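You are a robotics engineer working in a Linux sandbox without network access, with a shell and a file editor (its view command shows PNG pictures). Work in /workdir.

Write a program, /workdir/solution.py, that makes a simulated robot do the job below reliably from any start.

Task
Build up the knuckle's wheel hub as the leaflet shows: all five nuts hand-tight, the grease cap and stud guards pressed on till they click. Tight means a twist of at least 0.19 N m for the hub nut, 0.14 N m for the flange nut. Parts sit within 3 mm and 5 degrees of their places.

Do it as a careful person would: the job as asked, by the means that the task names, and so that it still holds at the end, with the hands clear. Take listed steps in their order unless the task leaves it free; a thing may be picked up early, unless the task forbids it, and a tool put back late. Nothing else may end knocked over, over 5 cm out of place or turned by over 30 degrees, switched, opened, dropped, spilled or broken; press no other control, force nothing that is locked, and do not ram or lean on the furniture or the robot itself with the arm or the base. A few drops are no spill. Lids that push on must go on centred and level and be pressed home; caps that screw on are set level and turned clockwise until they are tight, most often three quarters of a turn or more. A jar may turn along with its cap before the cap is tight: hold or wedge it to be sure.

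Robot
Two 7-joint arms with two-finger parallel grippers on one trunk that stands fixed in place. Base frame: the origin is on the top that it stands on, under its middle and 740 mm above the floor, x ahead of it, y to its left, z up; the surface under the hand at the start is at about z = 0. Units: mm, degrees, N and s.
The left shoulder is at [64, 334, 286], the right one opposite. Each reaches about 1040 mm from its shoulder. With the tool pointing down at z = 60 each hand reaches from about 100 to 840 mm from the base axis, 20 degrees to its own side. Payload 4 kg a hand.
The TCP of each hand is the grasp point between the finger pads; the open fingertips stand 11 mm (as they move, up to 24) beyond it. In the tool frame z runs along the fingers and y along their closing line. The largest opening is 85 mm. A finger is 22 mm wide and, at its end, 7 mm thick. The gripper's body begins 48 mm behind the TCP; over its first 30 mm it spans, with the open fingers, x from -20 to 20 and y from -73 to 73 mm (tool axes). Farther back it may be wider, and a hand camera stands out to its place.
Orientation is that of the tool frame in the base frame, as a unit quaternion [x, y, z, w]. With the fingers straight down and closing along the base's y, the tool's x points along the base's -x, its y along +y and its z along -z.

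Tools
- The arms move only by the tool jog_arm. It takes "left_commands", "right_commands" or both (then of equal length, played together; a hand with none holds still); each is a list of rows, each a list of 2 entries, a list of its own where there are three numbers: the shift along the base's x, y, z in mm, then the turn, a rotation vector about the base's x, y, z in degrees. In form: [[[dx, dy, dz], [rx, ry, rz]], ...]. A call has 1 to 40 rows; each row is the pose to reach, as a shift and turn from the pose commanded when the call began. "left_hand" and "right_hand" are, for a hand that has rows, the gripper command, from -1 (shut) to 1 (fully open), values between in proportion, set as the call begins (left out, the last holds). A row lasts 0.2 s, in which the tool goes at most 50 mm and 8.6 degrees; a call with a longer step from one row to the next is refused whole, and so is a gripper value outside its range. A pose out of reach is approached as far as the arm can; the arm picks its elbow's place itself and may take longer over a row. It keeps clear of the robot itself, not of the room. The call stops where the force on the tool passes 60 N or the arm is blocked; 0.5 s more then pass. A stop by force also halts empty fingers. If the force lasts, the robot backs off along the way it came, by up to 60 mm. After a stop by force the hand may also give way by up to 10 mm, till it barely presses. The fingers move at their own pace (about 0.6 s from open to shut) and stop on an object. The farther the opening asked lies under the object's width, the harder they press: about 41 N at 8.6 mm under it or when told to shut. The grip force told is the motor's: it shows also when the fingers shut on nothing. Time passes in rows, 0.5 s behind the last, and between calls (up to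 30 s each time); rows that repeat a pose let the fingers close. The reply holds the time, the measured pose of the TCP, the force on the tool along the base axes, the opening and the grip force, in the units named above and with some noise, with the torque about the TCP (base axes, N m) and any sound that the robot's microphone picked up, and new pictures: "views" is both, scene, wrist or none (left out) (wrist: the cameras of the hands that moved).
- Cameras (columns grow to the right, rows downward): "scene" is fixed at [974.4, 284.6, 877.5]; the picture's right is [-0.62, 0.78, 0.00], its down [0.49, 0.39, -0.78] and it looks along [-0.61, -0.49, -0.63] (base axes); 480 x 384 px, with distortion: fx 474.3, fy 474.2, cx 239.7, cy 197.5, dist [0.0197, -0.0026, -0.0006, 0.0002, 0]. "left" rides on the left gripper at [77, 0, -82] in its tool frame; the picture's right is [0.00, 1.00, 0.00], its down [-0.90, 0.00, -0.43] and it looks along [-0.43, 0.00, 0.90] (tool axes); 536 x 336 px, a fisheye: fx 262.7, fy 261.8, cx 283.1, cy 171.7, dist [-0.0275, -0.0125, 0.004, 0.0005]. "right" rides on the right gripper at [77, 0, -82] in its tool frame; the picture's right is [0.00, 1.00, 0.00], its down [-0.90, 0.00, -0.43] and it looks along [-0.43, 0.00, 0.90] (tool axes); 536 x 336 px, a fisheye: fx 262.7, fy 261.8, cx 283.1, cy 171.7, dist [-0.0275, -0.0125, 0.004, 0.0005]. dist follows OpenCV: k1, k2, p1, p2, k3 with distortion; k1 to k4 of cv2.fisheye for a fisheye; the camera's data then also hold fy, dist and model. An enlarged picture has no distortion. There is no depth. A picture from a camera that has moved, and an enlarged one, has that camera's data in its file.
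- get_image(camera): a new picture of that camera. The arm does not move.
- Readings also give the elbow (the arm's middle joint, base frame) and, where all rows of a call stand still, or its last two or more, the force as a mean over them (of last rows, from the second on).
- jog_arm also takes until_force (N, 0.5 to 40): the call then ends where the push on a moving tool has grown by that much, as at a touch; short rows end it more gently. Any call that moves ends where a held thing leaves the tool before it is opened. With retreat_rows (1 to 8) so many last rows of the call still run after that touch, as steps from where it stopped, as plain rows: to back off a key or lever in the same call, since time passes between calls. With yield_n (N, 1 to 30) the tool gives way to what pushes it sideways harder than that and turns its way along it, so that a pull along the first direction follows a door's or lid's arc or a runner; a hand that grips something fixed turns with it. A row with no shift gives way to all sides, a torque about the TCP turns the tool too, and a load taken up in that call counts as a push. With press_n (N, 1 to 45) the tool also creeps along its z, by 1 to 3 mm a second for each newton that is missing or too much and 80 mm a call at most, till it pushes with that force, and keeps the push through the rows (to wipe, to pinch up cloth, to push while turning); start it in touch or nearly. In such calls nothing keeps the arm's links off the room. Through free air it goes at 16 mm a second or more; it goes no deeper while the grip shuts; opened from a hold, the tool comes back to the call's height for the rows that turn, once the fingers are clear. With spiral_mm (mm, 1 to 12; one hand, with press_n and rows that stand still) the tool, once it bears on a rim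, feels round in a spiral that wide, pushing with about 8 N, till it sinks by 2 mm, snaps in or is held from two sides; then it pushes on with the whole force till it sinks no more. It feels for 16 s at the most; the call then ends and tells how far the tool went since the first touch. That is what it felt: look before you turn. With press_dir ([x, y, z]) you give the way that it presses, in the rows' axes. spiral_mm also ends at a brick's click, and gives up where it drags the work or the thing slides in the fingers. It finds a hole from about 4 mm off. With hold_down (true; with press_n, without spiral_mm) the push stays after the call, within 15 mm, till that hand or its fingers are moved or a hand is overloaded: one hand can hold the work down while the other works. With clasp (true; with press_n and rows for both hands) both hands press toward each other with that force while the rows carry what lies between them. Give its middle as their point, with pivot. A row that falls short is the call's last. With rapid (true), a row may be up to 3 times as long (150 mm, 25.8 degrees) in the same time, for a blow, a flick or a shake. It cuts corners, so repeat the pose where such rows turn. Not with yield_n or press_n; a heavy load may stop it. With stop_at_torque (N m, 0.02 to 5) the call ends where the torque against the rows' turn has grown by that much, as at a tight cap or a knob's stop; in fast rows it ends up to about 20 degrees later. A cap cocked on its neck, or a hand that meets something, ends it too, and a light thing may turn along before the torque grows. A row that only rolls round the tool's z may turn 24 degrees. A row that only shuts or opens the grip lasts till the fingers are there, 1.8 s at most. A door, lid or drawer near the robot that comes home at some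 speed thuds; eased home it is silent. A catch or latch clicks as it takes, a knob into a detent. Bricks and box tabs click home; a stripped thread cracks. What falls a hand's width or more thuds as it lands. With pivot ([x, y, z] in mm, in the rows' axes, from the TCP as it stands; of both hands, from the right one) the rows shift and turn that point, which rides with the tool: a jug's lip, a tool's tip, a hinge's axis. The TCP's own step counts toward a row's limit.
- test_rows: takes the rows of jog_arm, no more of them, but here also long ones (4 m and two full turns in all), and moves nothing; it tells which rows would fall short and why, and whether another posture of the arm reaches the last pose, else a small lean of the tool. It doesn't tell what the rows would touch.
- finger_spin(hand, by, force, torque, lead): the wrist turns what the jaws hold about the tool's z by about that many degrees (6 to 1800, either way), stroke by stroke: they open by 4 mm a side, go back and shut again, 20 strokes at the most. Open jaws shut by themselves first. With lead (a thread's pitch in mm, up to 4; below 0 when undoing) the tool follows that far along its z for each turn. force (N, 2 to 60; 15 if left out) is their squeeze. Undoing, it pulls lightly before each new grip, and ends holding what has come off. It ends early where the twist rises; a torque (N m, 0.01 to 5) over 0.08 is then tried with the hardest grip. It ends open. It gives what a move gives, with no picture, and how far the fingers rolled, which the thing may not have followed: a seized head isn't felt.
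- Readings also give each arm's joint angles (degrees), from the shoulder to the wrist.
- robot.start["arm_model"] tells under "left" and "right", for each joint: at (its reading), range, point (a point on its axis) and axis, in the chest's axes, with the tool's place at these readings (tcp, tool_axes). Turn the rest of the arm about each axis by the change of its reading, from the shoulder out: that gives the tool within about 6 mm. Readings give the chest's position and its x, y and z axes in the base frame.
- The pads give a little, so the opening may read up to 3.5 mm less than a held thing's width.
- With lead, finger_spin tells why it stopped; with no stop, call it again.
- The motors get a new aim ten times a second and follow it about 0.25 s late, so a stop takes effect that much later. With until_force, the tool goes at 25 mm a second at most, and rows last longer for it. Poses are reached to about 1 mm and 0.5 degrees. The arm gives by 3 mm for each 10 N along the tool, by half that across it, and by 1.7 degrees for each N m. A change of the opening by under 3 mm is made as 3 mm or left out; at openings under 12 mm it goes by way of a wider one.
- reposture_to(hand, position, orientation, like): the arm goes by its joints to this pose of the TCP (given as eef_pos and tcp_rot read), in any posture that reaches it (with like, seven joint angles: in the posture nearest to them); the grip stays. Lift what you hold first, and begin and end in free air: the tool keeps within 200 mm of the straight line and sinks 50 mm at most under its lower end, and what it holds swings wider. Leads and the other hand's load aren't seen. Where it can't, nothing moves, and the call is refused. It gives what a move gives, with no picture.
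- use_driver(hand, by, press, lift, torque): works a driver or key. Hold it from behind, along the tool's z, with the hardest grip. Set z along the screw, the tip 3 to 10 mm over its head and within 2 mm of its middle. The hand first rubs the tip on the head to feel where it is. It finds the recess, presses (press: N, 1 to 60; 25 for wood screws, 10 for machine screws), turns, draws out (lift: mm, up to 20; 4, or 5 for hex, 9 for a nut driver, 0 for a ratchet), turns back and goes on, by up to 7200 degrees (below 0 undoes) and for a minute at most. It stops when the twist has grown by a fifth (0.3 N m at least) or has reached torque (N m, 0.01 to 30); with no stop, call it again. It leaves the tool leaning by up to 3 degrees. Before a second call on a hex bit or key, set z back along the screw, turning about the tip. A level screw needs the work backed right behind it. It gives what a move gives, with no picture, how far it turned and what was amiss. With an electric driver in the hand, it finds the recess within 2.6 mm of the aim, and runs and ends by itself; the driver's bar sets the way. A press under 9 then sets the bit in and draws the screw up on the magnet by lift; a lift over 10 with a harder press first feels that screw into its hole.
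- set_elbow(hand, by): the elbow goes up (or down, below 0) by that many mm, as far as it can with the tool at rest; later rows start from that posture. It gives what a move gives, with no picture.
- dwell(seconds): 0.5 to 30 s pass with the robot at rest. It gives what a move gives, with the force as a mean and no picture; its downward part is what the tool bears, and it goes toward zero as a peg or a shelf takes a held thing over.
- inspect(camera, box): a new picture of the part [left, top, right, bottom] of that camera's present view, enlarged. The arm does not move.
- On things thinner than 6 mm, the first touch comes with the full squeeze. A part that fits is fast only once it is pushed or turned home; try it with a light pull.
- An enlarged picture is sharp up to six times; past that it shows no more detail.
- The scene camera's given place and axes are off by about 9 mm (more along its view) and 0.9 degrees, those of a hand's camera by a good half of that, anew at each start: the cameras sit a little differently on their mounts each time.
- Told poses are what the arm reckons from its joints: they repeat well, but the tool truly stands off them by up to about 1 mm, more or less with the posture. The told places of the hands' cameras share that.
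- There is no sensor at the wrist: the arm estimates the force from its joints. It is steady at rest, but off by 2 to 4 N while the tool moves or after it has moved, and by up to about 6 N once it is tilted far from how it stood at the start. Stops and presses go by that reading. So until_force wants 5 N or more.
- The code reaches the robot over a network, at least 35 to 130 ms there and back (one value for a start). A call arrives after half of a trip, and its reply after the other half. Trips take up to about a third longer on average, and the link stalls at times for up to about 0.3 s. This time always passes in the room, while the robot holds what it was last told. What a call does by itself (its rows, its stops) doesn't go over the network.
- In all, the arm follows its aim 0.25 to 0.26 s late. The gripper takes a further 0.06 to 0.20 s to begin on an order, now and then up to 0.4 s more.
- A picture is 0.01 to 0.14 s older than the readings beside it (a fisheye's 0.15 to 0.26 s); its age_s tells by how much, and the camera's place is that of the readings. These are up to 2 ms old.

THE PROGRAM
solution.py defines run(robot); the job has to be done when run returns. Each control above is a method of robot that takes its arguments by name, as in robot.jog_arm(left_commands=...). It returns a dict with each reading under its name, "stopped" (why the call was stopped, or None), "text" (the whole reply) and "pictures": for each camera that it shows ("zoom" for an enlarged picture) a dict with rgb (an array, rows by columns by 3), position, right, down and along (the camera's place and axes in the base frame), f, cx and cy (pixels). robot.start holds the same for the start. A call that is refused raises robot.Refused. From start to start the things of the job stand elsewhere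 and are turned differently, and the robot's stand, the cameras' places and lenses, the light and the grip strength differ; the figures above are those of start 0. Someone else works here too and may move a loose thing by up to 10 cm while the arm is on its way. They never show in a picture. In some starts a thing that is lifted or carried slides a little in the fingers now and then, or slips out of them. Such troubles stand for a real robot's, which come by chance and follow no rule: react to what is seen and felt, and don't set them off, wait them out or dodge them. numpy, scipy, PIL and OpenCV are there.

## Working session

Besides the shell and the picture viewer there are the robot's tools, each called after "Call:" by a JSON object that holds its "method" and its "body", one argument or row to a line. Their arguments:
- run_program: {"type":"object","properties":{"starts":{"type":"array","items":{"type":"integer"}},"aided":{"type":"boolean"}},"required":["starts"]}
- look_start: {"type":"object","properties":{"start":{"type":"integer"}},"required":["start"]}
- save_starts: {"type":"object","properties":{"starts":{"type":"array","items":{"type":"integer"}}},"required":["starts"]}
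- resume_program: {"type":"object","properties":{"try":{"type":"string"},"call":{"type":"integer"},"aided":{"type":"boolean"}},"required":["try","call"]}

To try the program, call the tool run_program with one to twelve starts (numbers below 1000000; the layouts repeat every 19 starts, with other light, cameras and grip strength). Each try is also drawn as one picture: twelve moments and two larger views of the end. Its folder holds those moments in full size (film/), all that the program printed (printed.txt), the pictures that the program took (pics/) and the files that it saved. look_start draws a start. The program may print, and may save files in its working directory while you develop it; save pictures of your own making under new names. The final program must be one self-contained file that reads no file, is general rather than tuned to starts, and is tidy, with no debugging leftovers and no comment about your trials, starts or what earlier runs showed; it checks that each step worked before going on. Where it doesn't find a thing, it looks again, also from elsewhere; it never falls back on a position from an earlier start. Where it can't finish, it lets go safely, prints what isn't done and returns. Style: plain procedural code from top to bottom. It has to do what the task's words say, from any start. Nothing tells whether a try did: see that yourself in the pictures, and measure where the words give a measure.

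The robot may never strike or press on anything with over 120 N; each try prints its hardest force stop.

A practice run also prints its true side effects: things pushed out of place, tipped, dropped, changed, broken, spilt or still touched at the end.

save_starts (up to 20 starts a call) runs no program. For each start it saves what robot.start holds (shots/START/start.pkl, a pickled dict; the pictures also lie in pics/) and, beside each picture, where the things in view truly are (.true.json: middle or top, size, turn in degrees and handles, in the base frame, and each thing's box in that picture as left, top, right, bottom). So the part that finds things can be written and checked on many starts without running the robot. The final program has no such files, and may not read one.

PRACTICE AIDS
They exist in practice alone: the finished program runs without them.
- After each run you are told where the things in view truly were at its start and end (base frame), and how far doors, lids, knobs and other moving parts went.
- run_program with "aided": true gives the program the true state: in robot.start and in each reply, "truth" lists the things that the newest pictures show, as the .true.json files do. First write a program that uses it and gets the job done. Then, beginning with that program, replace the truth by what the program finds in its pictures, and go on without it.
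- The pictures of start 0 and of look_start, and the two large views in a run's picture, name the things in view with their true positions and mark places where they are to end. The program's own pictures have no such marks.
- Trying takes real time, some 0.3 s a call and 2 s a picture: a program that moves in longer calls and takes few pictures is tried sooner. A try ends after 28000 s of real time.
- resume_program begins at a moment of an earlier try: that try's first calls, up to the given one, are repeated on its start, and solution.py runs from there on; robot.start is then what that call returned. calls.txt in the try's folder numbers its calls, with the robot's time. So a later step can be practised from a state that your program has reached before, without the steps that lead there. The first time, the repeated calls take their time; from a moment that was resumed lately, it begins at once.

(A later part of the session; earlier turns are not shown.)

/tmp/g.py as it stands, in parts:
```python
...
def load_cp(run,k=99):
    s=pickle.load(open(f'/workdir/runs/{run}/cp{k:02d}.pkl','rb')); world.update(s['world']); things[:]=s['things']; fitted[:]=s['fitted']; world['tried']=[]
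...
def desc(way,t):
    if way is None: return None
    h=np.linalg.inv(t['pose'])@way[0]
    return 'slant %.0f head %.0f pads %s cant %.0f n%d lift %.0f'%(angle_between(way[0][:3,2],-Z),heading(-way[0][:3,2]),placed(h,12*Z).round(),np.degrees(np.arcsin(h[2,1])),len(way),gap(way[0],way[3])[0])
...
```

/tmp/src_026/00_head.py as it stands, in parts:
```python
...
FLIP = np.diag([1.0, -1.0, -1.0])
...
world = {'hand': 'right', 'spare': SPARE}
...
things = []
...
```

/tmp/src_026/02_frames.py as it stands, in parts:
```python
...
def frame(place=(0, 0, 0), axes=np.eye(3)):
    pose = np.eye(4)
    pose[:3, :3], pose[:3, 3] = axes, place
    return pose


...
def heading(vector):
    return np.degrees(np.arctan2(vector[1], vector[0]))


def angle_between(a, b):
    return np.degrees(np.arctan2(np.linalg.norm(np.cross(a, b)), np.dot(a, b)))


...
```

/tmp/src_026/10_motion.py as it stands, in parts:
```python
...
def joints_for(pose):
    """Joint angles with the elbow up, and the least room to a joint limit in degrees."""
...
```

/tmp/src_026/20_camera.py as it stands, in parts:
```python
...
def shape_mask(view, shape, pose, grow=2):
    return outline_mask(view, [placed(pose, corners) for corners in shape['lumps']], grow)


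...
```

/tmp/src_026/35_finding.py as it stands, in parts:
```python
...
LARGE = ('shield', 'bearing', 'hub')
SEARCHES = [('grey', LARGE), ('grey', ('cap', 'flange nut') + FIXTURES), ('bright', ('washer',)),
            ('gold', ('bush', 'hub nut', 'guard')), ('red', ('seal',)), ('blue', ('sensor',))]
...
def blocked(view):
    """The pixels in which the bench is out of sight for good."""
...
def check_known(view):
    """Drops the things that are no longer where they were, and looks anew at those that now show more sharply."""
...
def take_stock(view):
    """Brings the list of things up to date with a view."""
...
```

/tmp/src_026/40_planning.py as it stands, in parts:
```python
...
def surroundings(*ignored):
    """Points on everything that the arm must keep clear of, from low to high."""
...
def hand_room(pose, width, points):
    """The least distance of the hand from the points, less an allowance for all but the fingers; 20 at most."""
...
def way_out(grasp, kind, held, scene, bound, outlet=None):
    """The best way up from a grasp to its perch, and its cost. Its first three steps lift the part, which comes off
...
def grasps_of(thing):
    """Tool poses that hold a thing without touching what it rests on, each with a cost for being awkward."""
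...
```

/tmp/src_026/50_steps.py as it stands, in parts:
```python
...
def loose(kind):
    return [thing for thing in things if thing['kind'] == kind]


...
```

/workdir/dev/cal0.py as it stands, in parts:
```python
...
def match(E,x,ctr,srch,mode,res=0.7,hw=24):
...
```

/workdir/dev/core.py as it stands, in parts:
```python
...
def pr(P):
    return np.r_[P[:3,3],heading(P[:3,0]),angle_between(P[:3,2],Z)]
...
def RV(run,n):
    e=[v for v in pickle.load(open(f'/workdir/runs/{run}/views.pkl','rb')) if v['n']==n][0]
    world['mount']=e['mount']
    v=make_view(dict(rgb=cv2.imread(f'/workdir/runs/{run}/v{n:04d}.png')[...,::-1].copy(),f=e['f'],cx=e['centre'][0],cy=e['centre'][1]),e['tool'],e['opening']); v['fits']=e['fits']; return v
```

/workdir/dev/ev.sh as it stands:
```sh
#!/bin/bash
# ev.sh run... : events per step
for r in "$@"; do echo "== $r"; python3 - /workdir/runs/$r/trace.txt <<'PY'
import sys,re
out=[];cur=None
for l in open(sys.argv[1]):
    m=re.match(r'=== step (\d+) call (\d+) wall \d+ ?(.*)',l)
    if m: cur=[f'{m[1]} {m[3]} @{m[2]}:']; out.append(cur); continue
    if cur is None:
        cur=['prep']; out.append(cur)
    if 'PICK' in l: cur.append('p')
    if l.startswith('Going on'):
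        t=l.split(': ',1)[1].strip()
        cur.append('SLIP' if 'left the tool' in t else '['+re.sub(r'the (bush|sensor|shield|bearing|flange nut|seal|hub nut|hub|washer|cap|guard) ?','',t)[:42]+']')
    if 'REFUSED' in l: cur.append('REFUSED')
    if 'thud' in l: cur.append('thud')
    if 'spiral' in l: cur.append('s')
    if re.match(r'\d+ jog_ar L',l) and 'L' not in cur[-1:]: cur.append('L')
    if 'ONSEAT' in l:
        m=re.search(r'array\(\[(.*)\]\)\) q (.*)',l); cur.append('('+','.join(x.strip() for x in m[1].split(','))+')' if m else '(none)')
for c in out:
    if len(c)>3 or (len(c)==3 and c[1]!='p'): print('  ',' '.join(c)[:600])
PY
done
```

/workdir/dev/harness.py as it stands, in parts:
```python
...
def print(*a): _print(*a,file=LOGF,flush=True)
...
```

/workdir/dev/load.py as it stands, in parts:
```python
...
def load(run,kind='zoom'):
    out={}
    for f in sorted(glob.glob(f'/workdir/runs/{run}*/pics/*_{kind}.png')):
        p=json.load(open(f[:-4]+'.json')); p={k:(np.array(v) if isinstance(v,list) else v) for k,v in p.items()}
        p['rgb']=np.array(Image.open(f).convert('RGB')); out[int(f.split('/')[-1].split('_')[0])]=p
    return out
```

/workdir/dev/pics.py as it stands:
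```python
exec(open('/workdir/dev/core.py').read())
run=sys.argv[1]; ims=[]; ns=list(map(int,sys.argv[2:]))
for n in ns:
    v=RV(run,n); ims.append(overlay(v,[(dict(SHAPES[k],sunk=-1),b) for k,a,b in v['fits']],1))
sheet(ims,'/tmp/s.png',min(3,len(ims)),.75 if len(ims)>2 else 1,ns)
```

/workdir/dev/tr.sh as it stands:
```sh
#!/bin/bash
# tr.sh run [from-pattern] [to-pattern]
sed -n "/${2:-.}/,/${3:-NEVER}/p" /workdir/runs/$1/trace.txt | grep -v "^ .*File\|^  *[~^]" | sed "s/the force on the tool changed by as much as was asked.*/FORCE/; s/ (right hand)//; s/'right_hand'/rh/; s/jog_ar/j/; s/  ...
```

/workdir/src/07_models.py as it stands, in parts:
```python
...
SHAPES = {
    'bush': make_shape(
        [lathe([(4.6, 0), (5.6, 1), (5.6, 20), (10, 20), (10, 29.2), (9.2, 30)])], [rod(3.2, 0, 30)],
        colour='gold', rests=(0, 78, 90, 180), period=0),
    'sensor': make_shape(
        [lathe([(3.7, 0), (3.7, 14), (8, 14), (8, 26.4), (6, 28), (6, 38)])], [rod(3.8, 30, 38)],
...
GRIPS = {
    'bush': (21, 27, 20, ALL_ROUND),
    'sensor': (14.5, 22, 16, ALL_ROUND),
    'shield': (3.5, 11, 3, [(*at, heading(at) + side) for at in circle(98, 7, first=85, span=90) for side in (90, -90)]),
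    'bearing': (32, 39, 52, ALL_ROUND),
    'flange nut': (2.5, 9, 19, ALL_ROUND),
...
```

```bash
cd /workdir; export OMP_NUM_THREADS=1 OPENBLAS_NUM_THREADS=1; cat > /tmp/a.py <<'EOF'
exec(open('/tmp/g.py').read())
import re
FL=frame([0,0,25.1],FLIP)
for run in sys.argv[1:]:
    load_cp(run,0); T0=[dict(t) for t in things]; out=[]
    VS=pickle.load(open(f'/workdir/runs/{run}/views.pkl','rb')); n0=pickle.load(open(f'/workdir/runs/{run}/cp00.pkl','rb'))['n']
    sv=[v['n'] for v in VS if v['n']<=n0][-11:]
    things[:]=[t for t in T0 if t['kind'] not in ('guard','bush','hub nut')]; S=SEARCHES[:]; SEARCHES[:]=[s for s in S if s[0]=='gold']
    keep=things[:]; ck=check_known
    for n in sv:
        v=RV(run,n); v['blocked']=blocked(v)
        for t in keep: v['blocked']|=shape_mask(v,SHAPES[t['kind']],t['pose']) if t['kind'] in LARGE else False
        things[:]=[t for t in things if t['kind'] in ('guard','bush','hub nut')]; b=v['blocked']; blocked0=blocked; blocked=lambda v:b; take_stock(v); blocked=blocked0
    SEARCHES[:]=S
    print(run,' '.join('%s/%.0f/%.2f'%(t['kind'][0],angle_between(t['pose'][:3,2],Z),t['score']) for t in sorted(things,key=lambda t:t['kind'])),'| old',' '.join('%.0f/%.2f'%(angle_between(t['pose'][:3,2],Z),t['score']) for t in T0 if t['kind']=='guard'))
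    L=open(f'/workdir/runs/{run}/trace.txt').read().split('\n'); want=None
    for l in L:
        m=re.match(r'=== step (\d+)',l)
        if m: k=int(m[1])
        m=re.match(r'\s+PICK guard \[(.*?)\].*tilt (\d+) slant (\d+)',l)
        if m: want=m
        m=re.match(r'(\d+) look',l)
        if m and want:
            load_cp(run,k); v=RV(run,int(m[1])); p=np.array(want[1].split(),float); g=[x for x in v['fits'] if x[0]=='guard']
            if g:
                P=min(g,key=lambda x:np.linalg.norm(x[2][:3,3]-p))[2]; res=[]
                for Q in (P,P@FL):
                    things[:]=[dict(kind='guard',pose=Q,score=1.4,sharpness=0.0)]; v['blocked']=blocked(v); check_known(v)
                    res.append('%.0f/%.0f/%.2f'%(angle_between(things[0]['pose'][:3,2],Z),heading(things[0]['pose'][:3,2])*(abs(things[0]['pose'][2,2])<.9),things[0]['score']) if things else 'gone')
                out.append(f'#{m[1]} s{want[3]} old {angle_between(P[:3,2],Z):.0f}: '+' '.join(res))
            want=None
    print('    ',' | '.join(out))
EOF
(python3 /tmp/a.py 026_start95 026_start76 026_start69 026_start65 > /tmp/o1 2>&1 & python3 /tmp/a.py 026_start67 026_start73 026_start74 026_start75 > /tmp/o2 2>&1; wait); cat /tmp/o1 /tmp/o2
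```

```text
026_start95 b/0/1.82 b/82/1.59 g/0/1.74 g/0/1.82 g/0/1.76 g/0/1.85 h/0/1.78 | old 0/1.82 0/1.82 0/1.78 0/1.80
     #555 s35 old 180: 0/0/1.81 0/0/1.81 | #572 s0 old 0: 0/0/1.85 0/-0/1.85 | #597 s0 old 0: 0/-0/1.85 0/-0/1.85 | #623 s50 old 88: 89/59/1.66 91/59/1.73 | #668 s0 old 180: 180/-0/1.73 180/-0/1.73 | #676 s45 old 0: 0/-0/1.87 0/-0/1.87 | #702 s50 old 180: 180/-0/1.66 180/-0/1.65 | #717 s50 old 85: 90/-122/1.75 89/58/1.50
026_start76 b/0/1.81 b/82/1.63 g/0/1.74 g/0/1.84 g/0/1.78 g/0/1.85 h/0/1.84 | old 0/1.86 0/1.84 0/1.80 0/1.74
     #531 s35 old 180: 0/0/1.83 0/0/1.83 | #548 s0 old 0: 0/0/1.89 0/0/1.89 | #569 s0 old 0: 0/-0/1.88 0/-0/1.87 | #592 s0 old 0: 0/-0/1.90 0/-0/1.89 | #618 s50 old 88: 88/61/1.72 92/61/1.74 | #663 s0 old 180: 180/-0/1.75 0/0/1.74 | #681 s50 old 180: 180/0/1.73 180/0/1.72 | #705 s50 old 92: 90/33/1.68 90/33/1.68
026_start69 b/0/1.79 b/0/1.79 g/0/1.68 g/0/1.72 g/0/1.73 g/0/1.81 h/0/1.53 | old 0/1.66 0/1.73 0/1.76 0/1.90
     #571 s25 old 180: 0/0/1.85 0/0/1.86 | #592 s0 old 0: 0/0/1.86 0/0/1.86 | #637 s10 old 0: 0/0/1.85 0/0/1.85 | #661 s0 old 0: 0/-0/1.83 0/0/1.83 | #683 s0 old 0: 0/0/1.89 0/0/1.88 | #708 s45 old 88: 90/-30/1.64 90/-30/1.67 | #712 s48 old 91: 91/-30/1.72 91/-30/1.69 | #715 s51 old 91: 91/-30/1.40 89/150/1.40
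026_start65 b/0/1.82 b/0/1.81 g/0/1.81 g/0/1.83 g/0/1.80 g/0/1.74 h/0/1.80 | old 0/1.79 0/1.82 0/1.82 0/1.76
     #588 s30 old 0: 0/0/1.84 0/0/1.83 | #614 s13 old 0: 0/0/1.85 0/0/1.85 | #635 s0 old 0: 0/-0/1.84 0/-0/1.85 | #662 s15 old 0: 0/-0/1.85 0/-0/1.85
026_start67 b/0/1.82 b/0/1.81 g/0/1.79 g/0/1.80 g/0/1.79 g/0/1.80 h/0/1.80 | old 0/1.79 0/1.84 0/1.83 0/1.88
     #471 s0 old 0: 0/-0/1.86 0/-0/1.86 | #497 s0 old 0: 0/-0/1.86 0/-0/1.87 | #520 s0 old 0: 0/-0/1.83 0/-0/1.82 | #543 s0 old 0: 0/-0/1.85 0/-0/1.86
026_start73 b/0/1.79 b/0/1.82 g/0/1.83 g/0/1.79 g/0/1.77 g/0/1.78 h/0/1.85 | old 0/1.83 0/1.75 0/1.74 0/1.84
     #643 s20 old 0: 0/0/1.85 0/0/1.84 | #667 s0 old 0: 0/0/1.89 0/0/1.88 | #691 s0 old 0: 0/0/1.84 0/0/1.84 | #732 s0 old 0: 0/-0/1.88 0/-0/1.87 | #758 s0 old 0: 0/0/1.86 0/0/1.86
026_start74 b/0/1.73 b/0/1.72 g/0/1.67 g/0/1.84 g/0/1.81 g/0/1.72 h/0/1.79 | old 0/1.67 0/1.85 0/1.80 0/1.68
     #549 s0 old 0: 0/0/1.82 0/-0/1.80 | #571 s5 old 0: 0/-0/1.67 0/-0/1.67 | #594 s0 old 0: 0/-0/1.80 0/-0/1.79 | #616 s0 old 0: 0/-0/1.81 0/-0/1.81
026_start75 b/0/1.80 b/0/1.49 g/0/1.77 g/0/1.76 g/0/1.80 g/0/1.83 h/0/1.83 | old 0/1.81 0/1.75 0/1.83 0/1.83
     #498 s20 old 0: 0/0/1.87 0/0/1.87 | #524 s0 old 0: 0/-0/1.87 0/-0/1.87 | #548 s25 old 180: 0/0/1.82 0/0/1.83 | #560 s0 old 0: 0/-0/1.87 0/-0/1.86 | #584 s50 old 0: 0/0/1.91 0/0/1.91
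```

```bash
cd /workdir; dev/ev.sh 026_start63 026_start73 026_start68 026_start59| cut -c1-420; dev/tr.sh 026_start63 "." "=== step 0" | grep "NEW\|GONE\|look"| tr '\n' ' ' | cut -c1-2500; echo; dev/tr.sh 026_start63 "=== step 8" | grep "NEW\|GONE\|PICK\|Going\|INHAND\|SEAT\|TRUTH" | cut -c1-160 | head -50
```

```text
== 026_start63
   2 sensor @110: p s (-0.5,2.2,4.6)
   5 flange nut @179: p s (10.2,0.3,1.1) (1.6,0.3,1.2)
   6 flange nut @213: p s (9.8,0.4,0.9) (-1.6,1.4,0.8)
   7 flange nut @249: p [is no longer where it was] p s (9.7,0.3,0.7) (0.3,0.2,0.8)
   8 flange nut @287: p SLIP (none) (none) [there is no way to grasp ] (none) (none) [there is no way to grasp ] (none) (none) [there is no way to grasp ] (none) (none) p [is not in the fingers] (none) [there is no way to grasp ]
== 026_start73
   1 bush @89: p SLIP (none) p [does not lie as it seemed] (none) (none) L (none) p (1.1,0.3,0.8)
   2 sensor @170: p s (-0.4,1.7,4.6)
   3 shield @193: p s (1.3,0.4,0.3)
   5 flange nut @249: p s (9.2,0.5,0.8) (1.5,0.2,0.9)
   6 flange nut @284: p [is not in the fingers] p s (9.8,0.3,0.6) (-2.1,0.7,0.7)
   7 flange nut @331: p s (10.,0.6,0.6) (-1.6,1.3,0.5)
   8 flange nut @365: p s (8.8,0.1,0.6) (0.6,1.7,0.9)
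   10 hub @422: p thud SLIP (none) p SLIP (none) (none) L (none) p SLIP (none) p [is no longer where it was] (none) p (0.9,0.2,0.2)
   12 hub nut @579: p s (6.6,1.3,0.1) (-0.5,0.6,1.5)
   13 cap @614: (1.7,0.3,0.1) p (-1.,0.3,0.6)
   14 guard @639: p s (0.7,0.4,2.6)
   15 guard @663: p s (1.9,0.6,2.5)
   16 guard @687: p s s s [does not go onto its seat] (none) p s (0.9,0.9,2.6)
== 026_start68
   2 sensor @107: p p (-0.7,2.2,4.5)
   3 shield @145: p s (1.9,0.8,0.1)
   5 flange nut @199: p s (12.1,0.8,1.3) (1.,0.3,1.1)
   6 flange nut @232: p s (10.5,0.2,1.2) (-1.5,1.9,0.9)
   7 flange nut @265: p s (10.,0.1,1.) (1.,0.5,1.4)
   8 flange nut @302: p s (9.4,0.5,0.9) (-2.4,1.4,0.7)
   10 hub @358: L [there is no room to set down] [there is no room to set down] [there is no room to set down] [there is no room to set down] [there is no room to set down] [there is no room to set down] [there is no room to set down] [there is no room to set down] [there is no room to set down] [there is no room to set down] [there is no room to set down] [there is no room to set down] [there is no room to set down]
== 026_start59
   2 sensor @105: p s (-0.6,2.,4.6)
   3 shield @131: p s (2.1,1.1,0.3)
   5 flange nut @179: p s (11.,0.1,1.5) (-0.8,1.2,0.6)
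   6 flange nut @214: p s (10.5,0.1,1.4) (-1.1,1.2,1.4)
   7 flange nut @248: p s (10.4,0.8,1.2) (-0.1,1.,1.)
   8 flange nut @284: p s (10.4,0.8,1.2) (-2.2,1.3,2.4)
   10 hub @340: p SLIP thud (none) p [is no longer where it was] (none) [no hub is to be seen] (none) [no hub is to be seen] (none) [no hub is to be seen] (none) [no hub is to be seen]
5 look 9 look 12 look 14 look 16 look 20 look 23 look 28 look  NEW bearing [417.3 -532.8 -0.1] tilt 0 s 1.73  NEW hub holder [212.7 -63.7 0.2] tilt 0 s 1.36  NEW flange nut [433. -231.1 -0.2] tilt 0 s 1.79  NEW flange nut [494.1 -240. -0.2] tilt 0 s 1.79  NEW bush [420.9 -284. -0.] tilt 0 s 1.78  NEW guard [440.9 -368.5 -0.2] tilt 0 s 1.85  NEW guard [457.7 -162.7 -0.1] tilt 0 s 1.76 32 look  NEW shield [205.8 -721.7 1.1] tilt 0 s 1.84  NEW seal [465.4 -699.2 -0.1] tilt 0 s 1.87 36 look 40 look 44 look 49 look  NEW flange nut [179. -163.8 -0.1] tilt 0 s 1.57  NEW flange nut [178. -91.2 13.] tilt 180 s 1.34  NEW rack [324. -36.9 -0.3] tilt 0 s 1.78  NEW sensor [128.5 -126.9 -0.1] tilt 0 s 1.80 53 look  NEW hub [214.3 -65.2 4.9] tilt 0 s 1.62  NEW cap [407.5 -44.2 -0.4] tilt 0 s 1.45  NEW washer rest [215.1 84.8 0.6] tilt 0 s 1.62  NEW washer [214.4 85.3 11.8] tilt 0 s 1.69  NEW bush [89.5 -10.4 0.1] tilt 0 s 1.81  NEW guard [143.2 -29.1 -0.1] tilt 0 s 1.81 57 look  NEW flange nut [352.7 167.9 -0.1] tilt 0 s 1.76  NEW hub nut [414.1 114.9 -0.6] tilt 0 s 1.86 61 look  NEW guard [471.5 -40.3 -0.2] tilt 0 s 1.85 65 look 69 look 73 look 80 look 82 look 85 look 90 look 94 look 99 look 102 look 105 look 110 look 115 look 120 look 123 look 127 look 130 look 135 look 140 look 145 look 150 look 154 look 160 look 164 look 169 look 171 look 174 look 179 look 183 look 189 look 191 look 194 look 197 look 202 look 213 look 217 look 223 look 225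 look 229 look 232 look 237 look 249 look 253 look  GONE flange nut [178.8 -163.3 -0.2]  NEW flange nut [181.5 -162.8 -1.4] tilt 0 s 1.49 258 look 263 look 265 look 268 look 271 look 276 look 287 look 292 look 297 look 304 look 309 look 313 look 318 look 321 look 326 look 333 look 338 look 341 look 346 look 353 look 358 look 361 look 366 look  NEW flange nut [253.1 -118.6 0.1] tilt 0 s 1.30 373 look 378 look 382 look 391 look 

 PICK flange nut [181.5 -162.8 -1.4] yaw -6.7 axis [0. -0.] tilt 0 slant 24 askew 24
 TRUTH flange nut [186.0, -166.0, 35.0] 128.0 6 [27.0, 42.0]
 INHAND flange nut shift [-3.2 0.3 -1.8] turn [-0.4 -8.5 -12.9] rel [-125.8 132.3 29.7] yaw 10.5 axis [-19.9 12.4] q 0.34
Going on after trouble with the flange nut: stopped in row 6: the held thing left the tool; the commanded pose is now the measured one
 TRUTH flange nut [250.0, -118.0, 7.0] 65.0 180 [0.0, 13.0]
 ONSEAT flange nut None q 0.21
 TRUTH flange nut [250.0, -118.0, 7.0] 65.0 180 [0.0, 13.0]
 TRUTH flange nut [250.0, -118.0, 7.0] 65.0 180 [0.0, 13.0]
 TRUTH flange nut [250.0, -118.0, 7.0] 65.0 180 [0.0, 13.0]
 ONSEAT flange nut None q 0.21
Going on after trouble with the flange nut: there is no way to grasp the flange nut
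 TRUTH flange nut [250.0, -118.0, 7.0] 65.0 180 [0.0, 13.0]
 ONSEAT flange nut None q 0.20
 TRUTH flange nut [250.0, -118.0, 7.0] 65.0 180 [0.0, 13.0]
 TRUTH flange nut [250.0, -118.0, 7.0] 65.0 180 [0.0, 13.0]
 TRUTH flange nut [250.0, -118.0, 7.0] 65.0 180 [0.0, 13.0]
 ONSEAT flange nut None q 0.21
Going on after trouble with the flange nut: there is no way to grasp the flange nut
 TRUTH flange nut [250.0, -118.0, 7.0] 65.0 180 [0.0, 13.0]
 ONSEAT flange nut None q 0.20
 TRUTH flange nut [250.0, -118.0, 7.0] 65.0 180 [0.0, 13.0]
 TRUTH flange nut [250.0, -118.0, 7.0] 65.0 180 [0.0, 13.0]
 TRUTH flange nut [250.0, -118.0, 7.0] 65.0 180 [0.0, 13.0]
 ONSEAT flange nut None q 0.21
Going on after trouble with the flange nut: there is no way to grasp the flange nut
 TRUTH flange nut [250.0, -118.0, 7.0] 65.0 180 [0.0, 13.0]
 ONSEAT flange nut None q 0.20
 TRUTH flange nut [250.0, -118.0, 7.0] 65.0 180 [0.0, 13.0]
 NEW flange nut [253.1 -118.6 0.1] tilt 0 s 1.30
 TRUTH flange nut [250.0, -118.0, 7.0] 65.0 180 [0.0, 13.0]
 TRUTH flange nut [250.0, -118.0, 7.0] 65.0 180 [0.0, 13.0]
 ONSEAT flange nut None q 0.20
 PICK flange nut [253.1 -118.6 0.1] yaw 41.6 axis [0. 0.] tilt 0 slant 19 askew 19
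 TRUTH flange nut [250.0, -118.0, 7.0] 65.0 180 [0.0, 13.0]
Going on after trouble with the flange nut: the flange nut is not in the fingers
 TRUTH flange nut [241.0, -121.0, 7.0] 83.0 180 [0.0, 13.0]
 ONSEAT flange nut None q 0.20
Going on after trouble with the flange nut: there is no way to grasp the flange nut
```

```bash
cd /workdir; export OMP_NUM_THREADS=1 OPENBLAS_NUM_THREADS=1; cat > /tmp/a.py <<'EOF'
exec(open('/tmp/g.py').read())
def ranking(t,n=12):
    kind=t['kind']; sc=surroundings(t); out=[]
    for cost,g in sorted(grasps_of(t),key=lambda o:o[0]):
        if len(out)>=n and cost>sorted(o[0] for o in out)[n-1]: break
        if joints_for(g)[1]<4: continue
        held=np.linalg.inv(g)@t['pose']; way,tc=way_out(g,kind,held,sc,12-cost)
        if way: out.append((cost+tc,cost,tc,hand_room(g,GRIPS[kind][2]+10,sc['points']),desc(way,t)))
    for o in sorted(out)[:n]: print('  %.1f = %.1f + %.1f room %.1f'%o[:4],o[4])
for run,k,xy in (('026_start63',7,(179,-164)),('026_start63',8,(179,-164))):
    load_cp(run,k); t=min(loose('flange nut'),key=lambda t:np.linalg.norm(t['pose'][:2,3]-xy)); print(run,pr(t['pose']),world['knuckle'][:2,3]); ranking(t,8)
EOF
python3 /tmp/a.py; dev/tr.sh 026_start73 "=== step 6" "=== step 7" | grep -v "look\|repost" | head -24 | cut -c1-150; python3 dev/pics.py 026_start63 253 292 366 378 382 391
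```

```text
026_start63 [ 178.8  -163.33   -0.2    47.61    0.01] [ 314.34 -300.18]
  5.0 = 3.4 + 1.5 room 2.9 slant 23 head 94 pads [ 0.  0. 21.] cant -11 n23 lift 30
  5.1 = 3.2 + 2.0 room 2.4 slant 19 head 102 pads [ 0.  0. 20.] cant -12 n23 lift 30
  5.1 = 3.2 + 2.0 room 2.4 slant 19 head 102 pads [ 0.  0. 20.] cant 12 n23 lift 30
  5.5 = 3.2 + 2.4 room 2.1 slant 15 head 93 pads [ 0.  0. 22.] cant -0 n23 lift 30
  5.5 = 3.2 + 2.4 room 2.1 slant 15 head 93 pads [ 0.  0. 22.] cant 0 n23 lift 30
  6.2 = 3.2 + 3.0 room 1.7 slant 15 head 93 pads [ 4.  4. 17.] cant -0 n23 lift 30
  6.5 = 2.7 + 3.9 room 1.4 slant 15 head 78 pads [ 0.  0. 22.] cant 0 n23 lift 30
  7.6 = 3.4 + 4.1 room 3.2 slant 20 head 93 pads [ 0.  0. 22.] cant -0 n23 lift 30
026_start63 [ 181.47 -162.84   -1.37   -6.68    0.05] [ 314.34 -300.18]
  5.2 = 3.5 + 1.7 room 3.6 slant 24 head 128 pads [-0.  0. 20.] cant -24 n23 lift 30
  5.2 = 3.5 + 1.7 room 3.6 slant 24 head 128 pads [-0.  0. 20.] cant 24 n23 lift 30
  6.3 = 3.4 + 2.8 room 1.8 slant 23 head 100 pads [-0.  0. 21.] cant -11 n23 lift 30
  6.4 = 3.2 + 3.2 room 1.6 slant 19 head 108 pads [-0.  0. 20.] cant -12 n23 lift 30
  7.2 = 2.9 + 4.3 room 1.2 slant 16 head 47 pads [ 0.  0. 19.] cant -12 n23 lift 30
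  7.4 = 2.4 + 5.1 room 1.9 slant 10 head 83 pads [-0.  5. 16.] cant -0 n23 lift 30
  7.4 = 2.4 + 5.1 room 1.9 slant 10 head 83 pads [-0.  5. 16.] cant 0 n23 lift 30
=== step 6 call 284 wall 976 flange nut
285 j 3 t740 [403.3 -259.1 431.1] F [-0.8 0.2 -1.3] op 29.2 0 q3 -6 
 PICK flange nut [157.5 -165.3 -0.1] yaw 18.3 axis [0. 0.] tilt 0 slant 26 askew 26
287 j 16 {rh: -0.32} t755 [155. -145.8 119.5] F [-0.1 -1.5 -0.3] op 29.2 0 q3 -9 
289 j 5 t761 [156.8 -159.6 52.9] F [-2.1 -1.4 0.7] op 29.2 0 q3 -4 
290 j 3 {'until_force': 14} t763 [156.1 -158.9 33.5] F [-0.9 -2.6 1.] op 29.2 0 q3 -3 
291 j 1 {rh: -1.0} t765 [155.9 -156.7 36.7] F [-0.5 -1. 1.7] op 0.0 26 q3 -3 stopped in row 1: the held thing left the tool
292 j 1 {rh: -0.32} t766 [155.8 -156.7 36.3] F [0.8 -0.5 0.4] op 28.9 0 q3 -3 
Going on after trouble with the flange nut: the flange nut is not in the fingers
293 j 22 t771 [180.8 -57.7 430.6] F [0.5 -1.1 -2.2] op 28.9 0 q3 -6 
294 j 7 t773 [314.8 -11.1 429.5] F [-1. -0.4 0.2] op 28.9 0 q3 0 
295 j 4 t774 [299.6 -89.8 359.8] F [-0.2 -1.2 1.2] op 28.9 0 q3 0 
 NEW flange nut [168.5 -163.2 -0.2] tilt 0 s 1.72
 PICK flange nut [374.1 -25.1 -0.6] yaw 31.6 axis [0. 0.] tilt 0 slant 0 askew 0
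297 j 3 t780 [313.2 -11. 431.1] F [1. -0.6 0.5] op 28.9 0 q3 -1 
298 j 6 t782 [344.9 -16.9 430.] F [-1.5 -1.4 0.2] op 28.9 0 q3 5 
299 j 6 t784 [374.4 -24.7 430.1] F [-0.9 0. 0.1] op 28.9 0 q3 12 
300 j 16 {rh: -0.32} t788 [373.6 -25.1 118.3] F [-0.1 -1.9 0.2] op 28.9 0 q3 12 
302 j 5 t791 [374. -24.7 45.5] F [0.6 -0.5 0.5] op 28.9 0 q3 9 
303 j 3 {'until_force': 14} t793 [374.3 -23.9 24.5] F [0.3 -0.7 1.9] op 28.9 0 q3 9 
304 j 1 {rh: -1.0} t794 [374.4 -24.2 25.2] F [-0.2 -1.4 2.9] op 16.6 35 q3 9 
305 j 3 t795 [374.3 -25. 55.1] F [0.8 -0.1 -1.7] op 16.6 34 q3 10 
 INHAND flange nut shift [-0.7 -0. -0.5] turn [0.1 -0.8 0.8] rel [57.2 275.7 29.] yaw 29.8 axis [1.2 0.4] q 0.55
307 j 18 t800 [279.8 -257.8 292.4] F [1.2 -0.4 0.3] op 16.6 34 q3 24 
```

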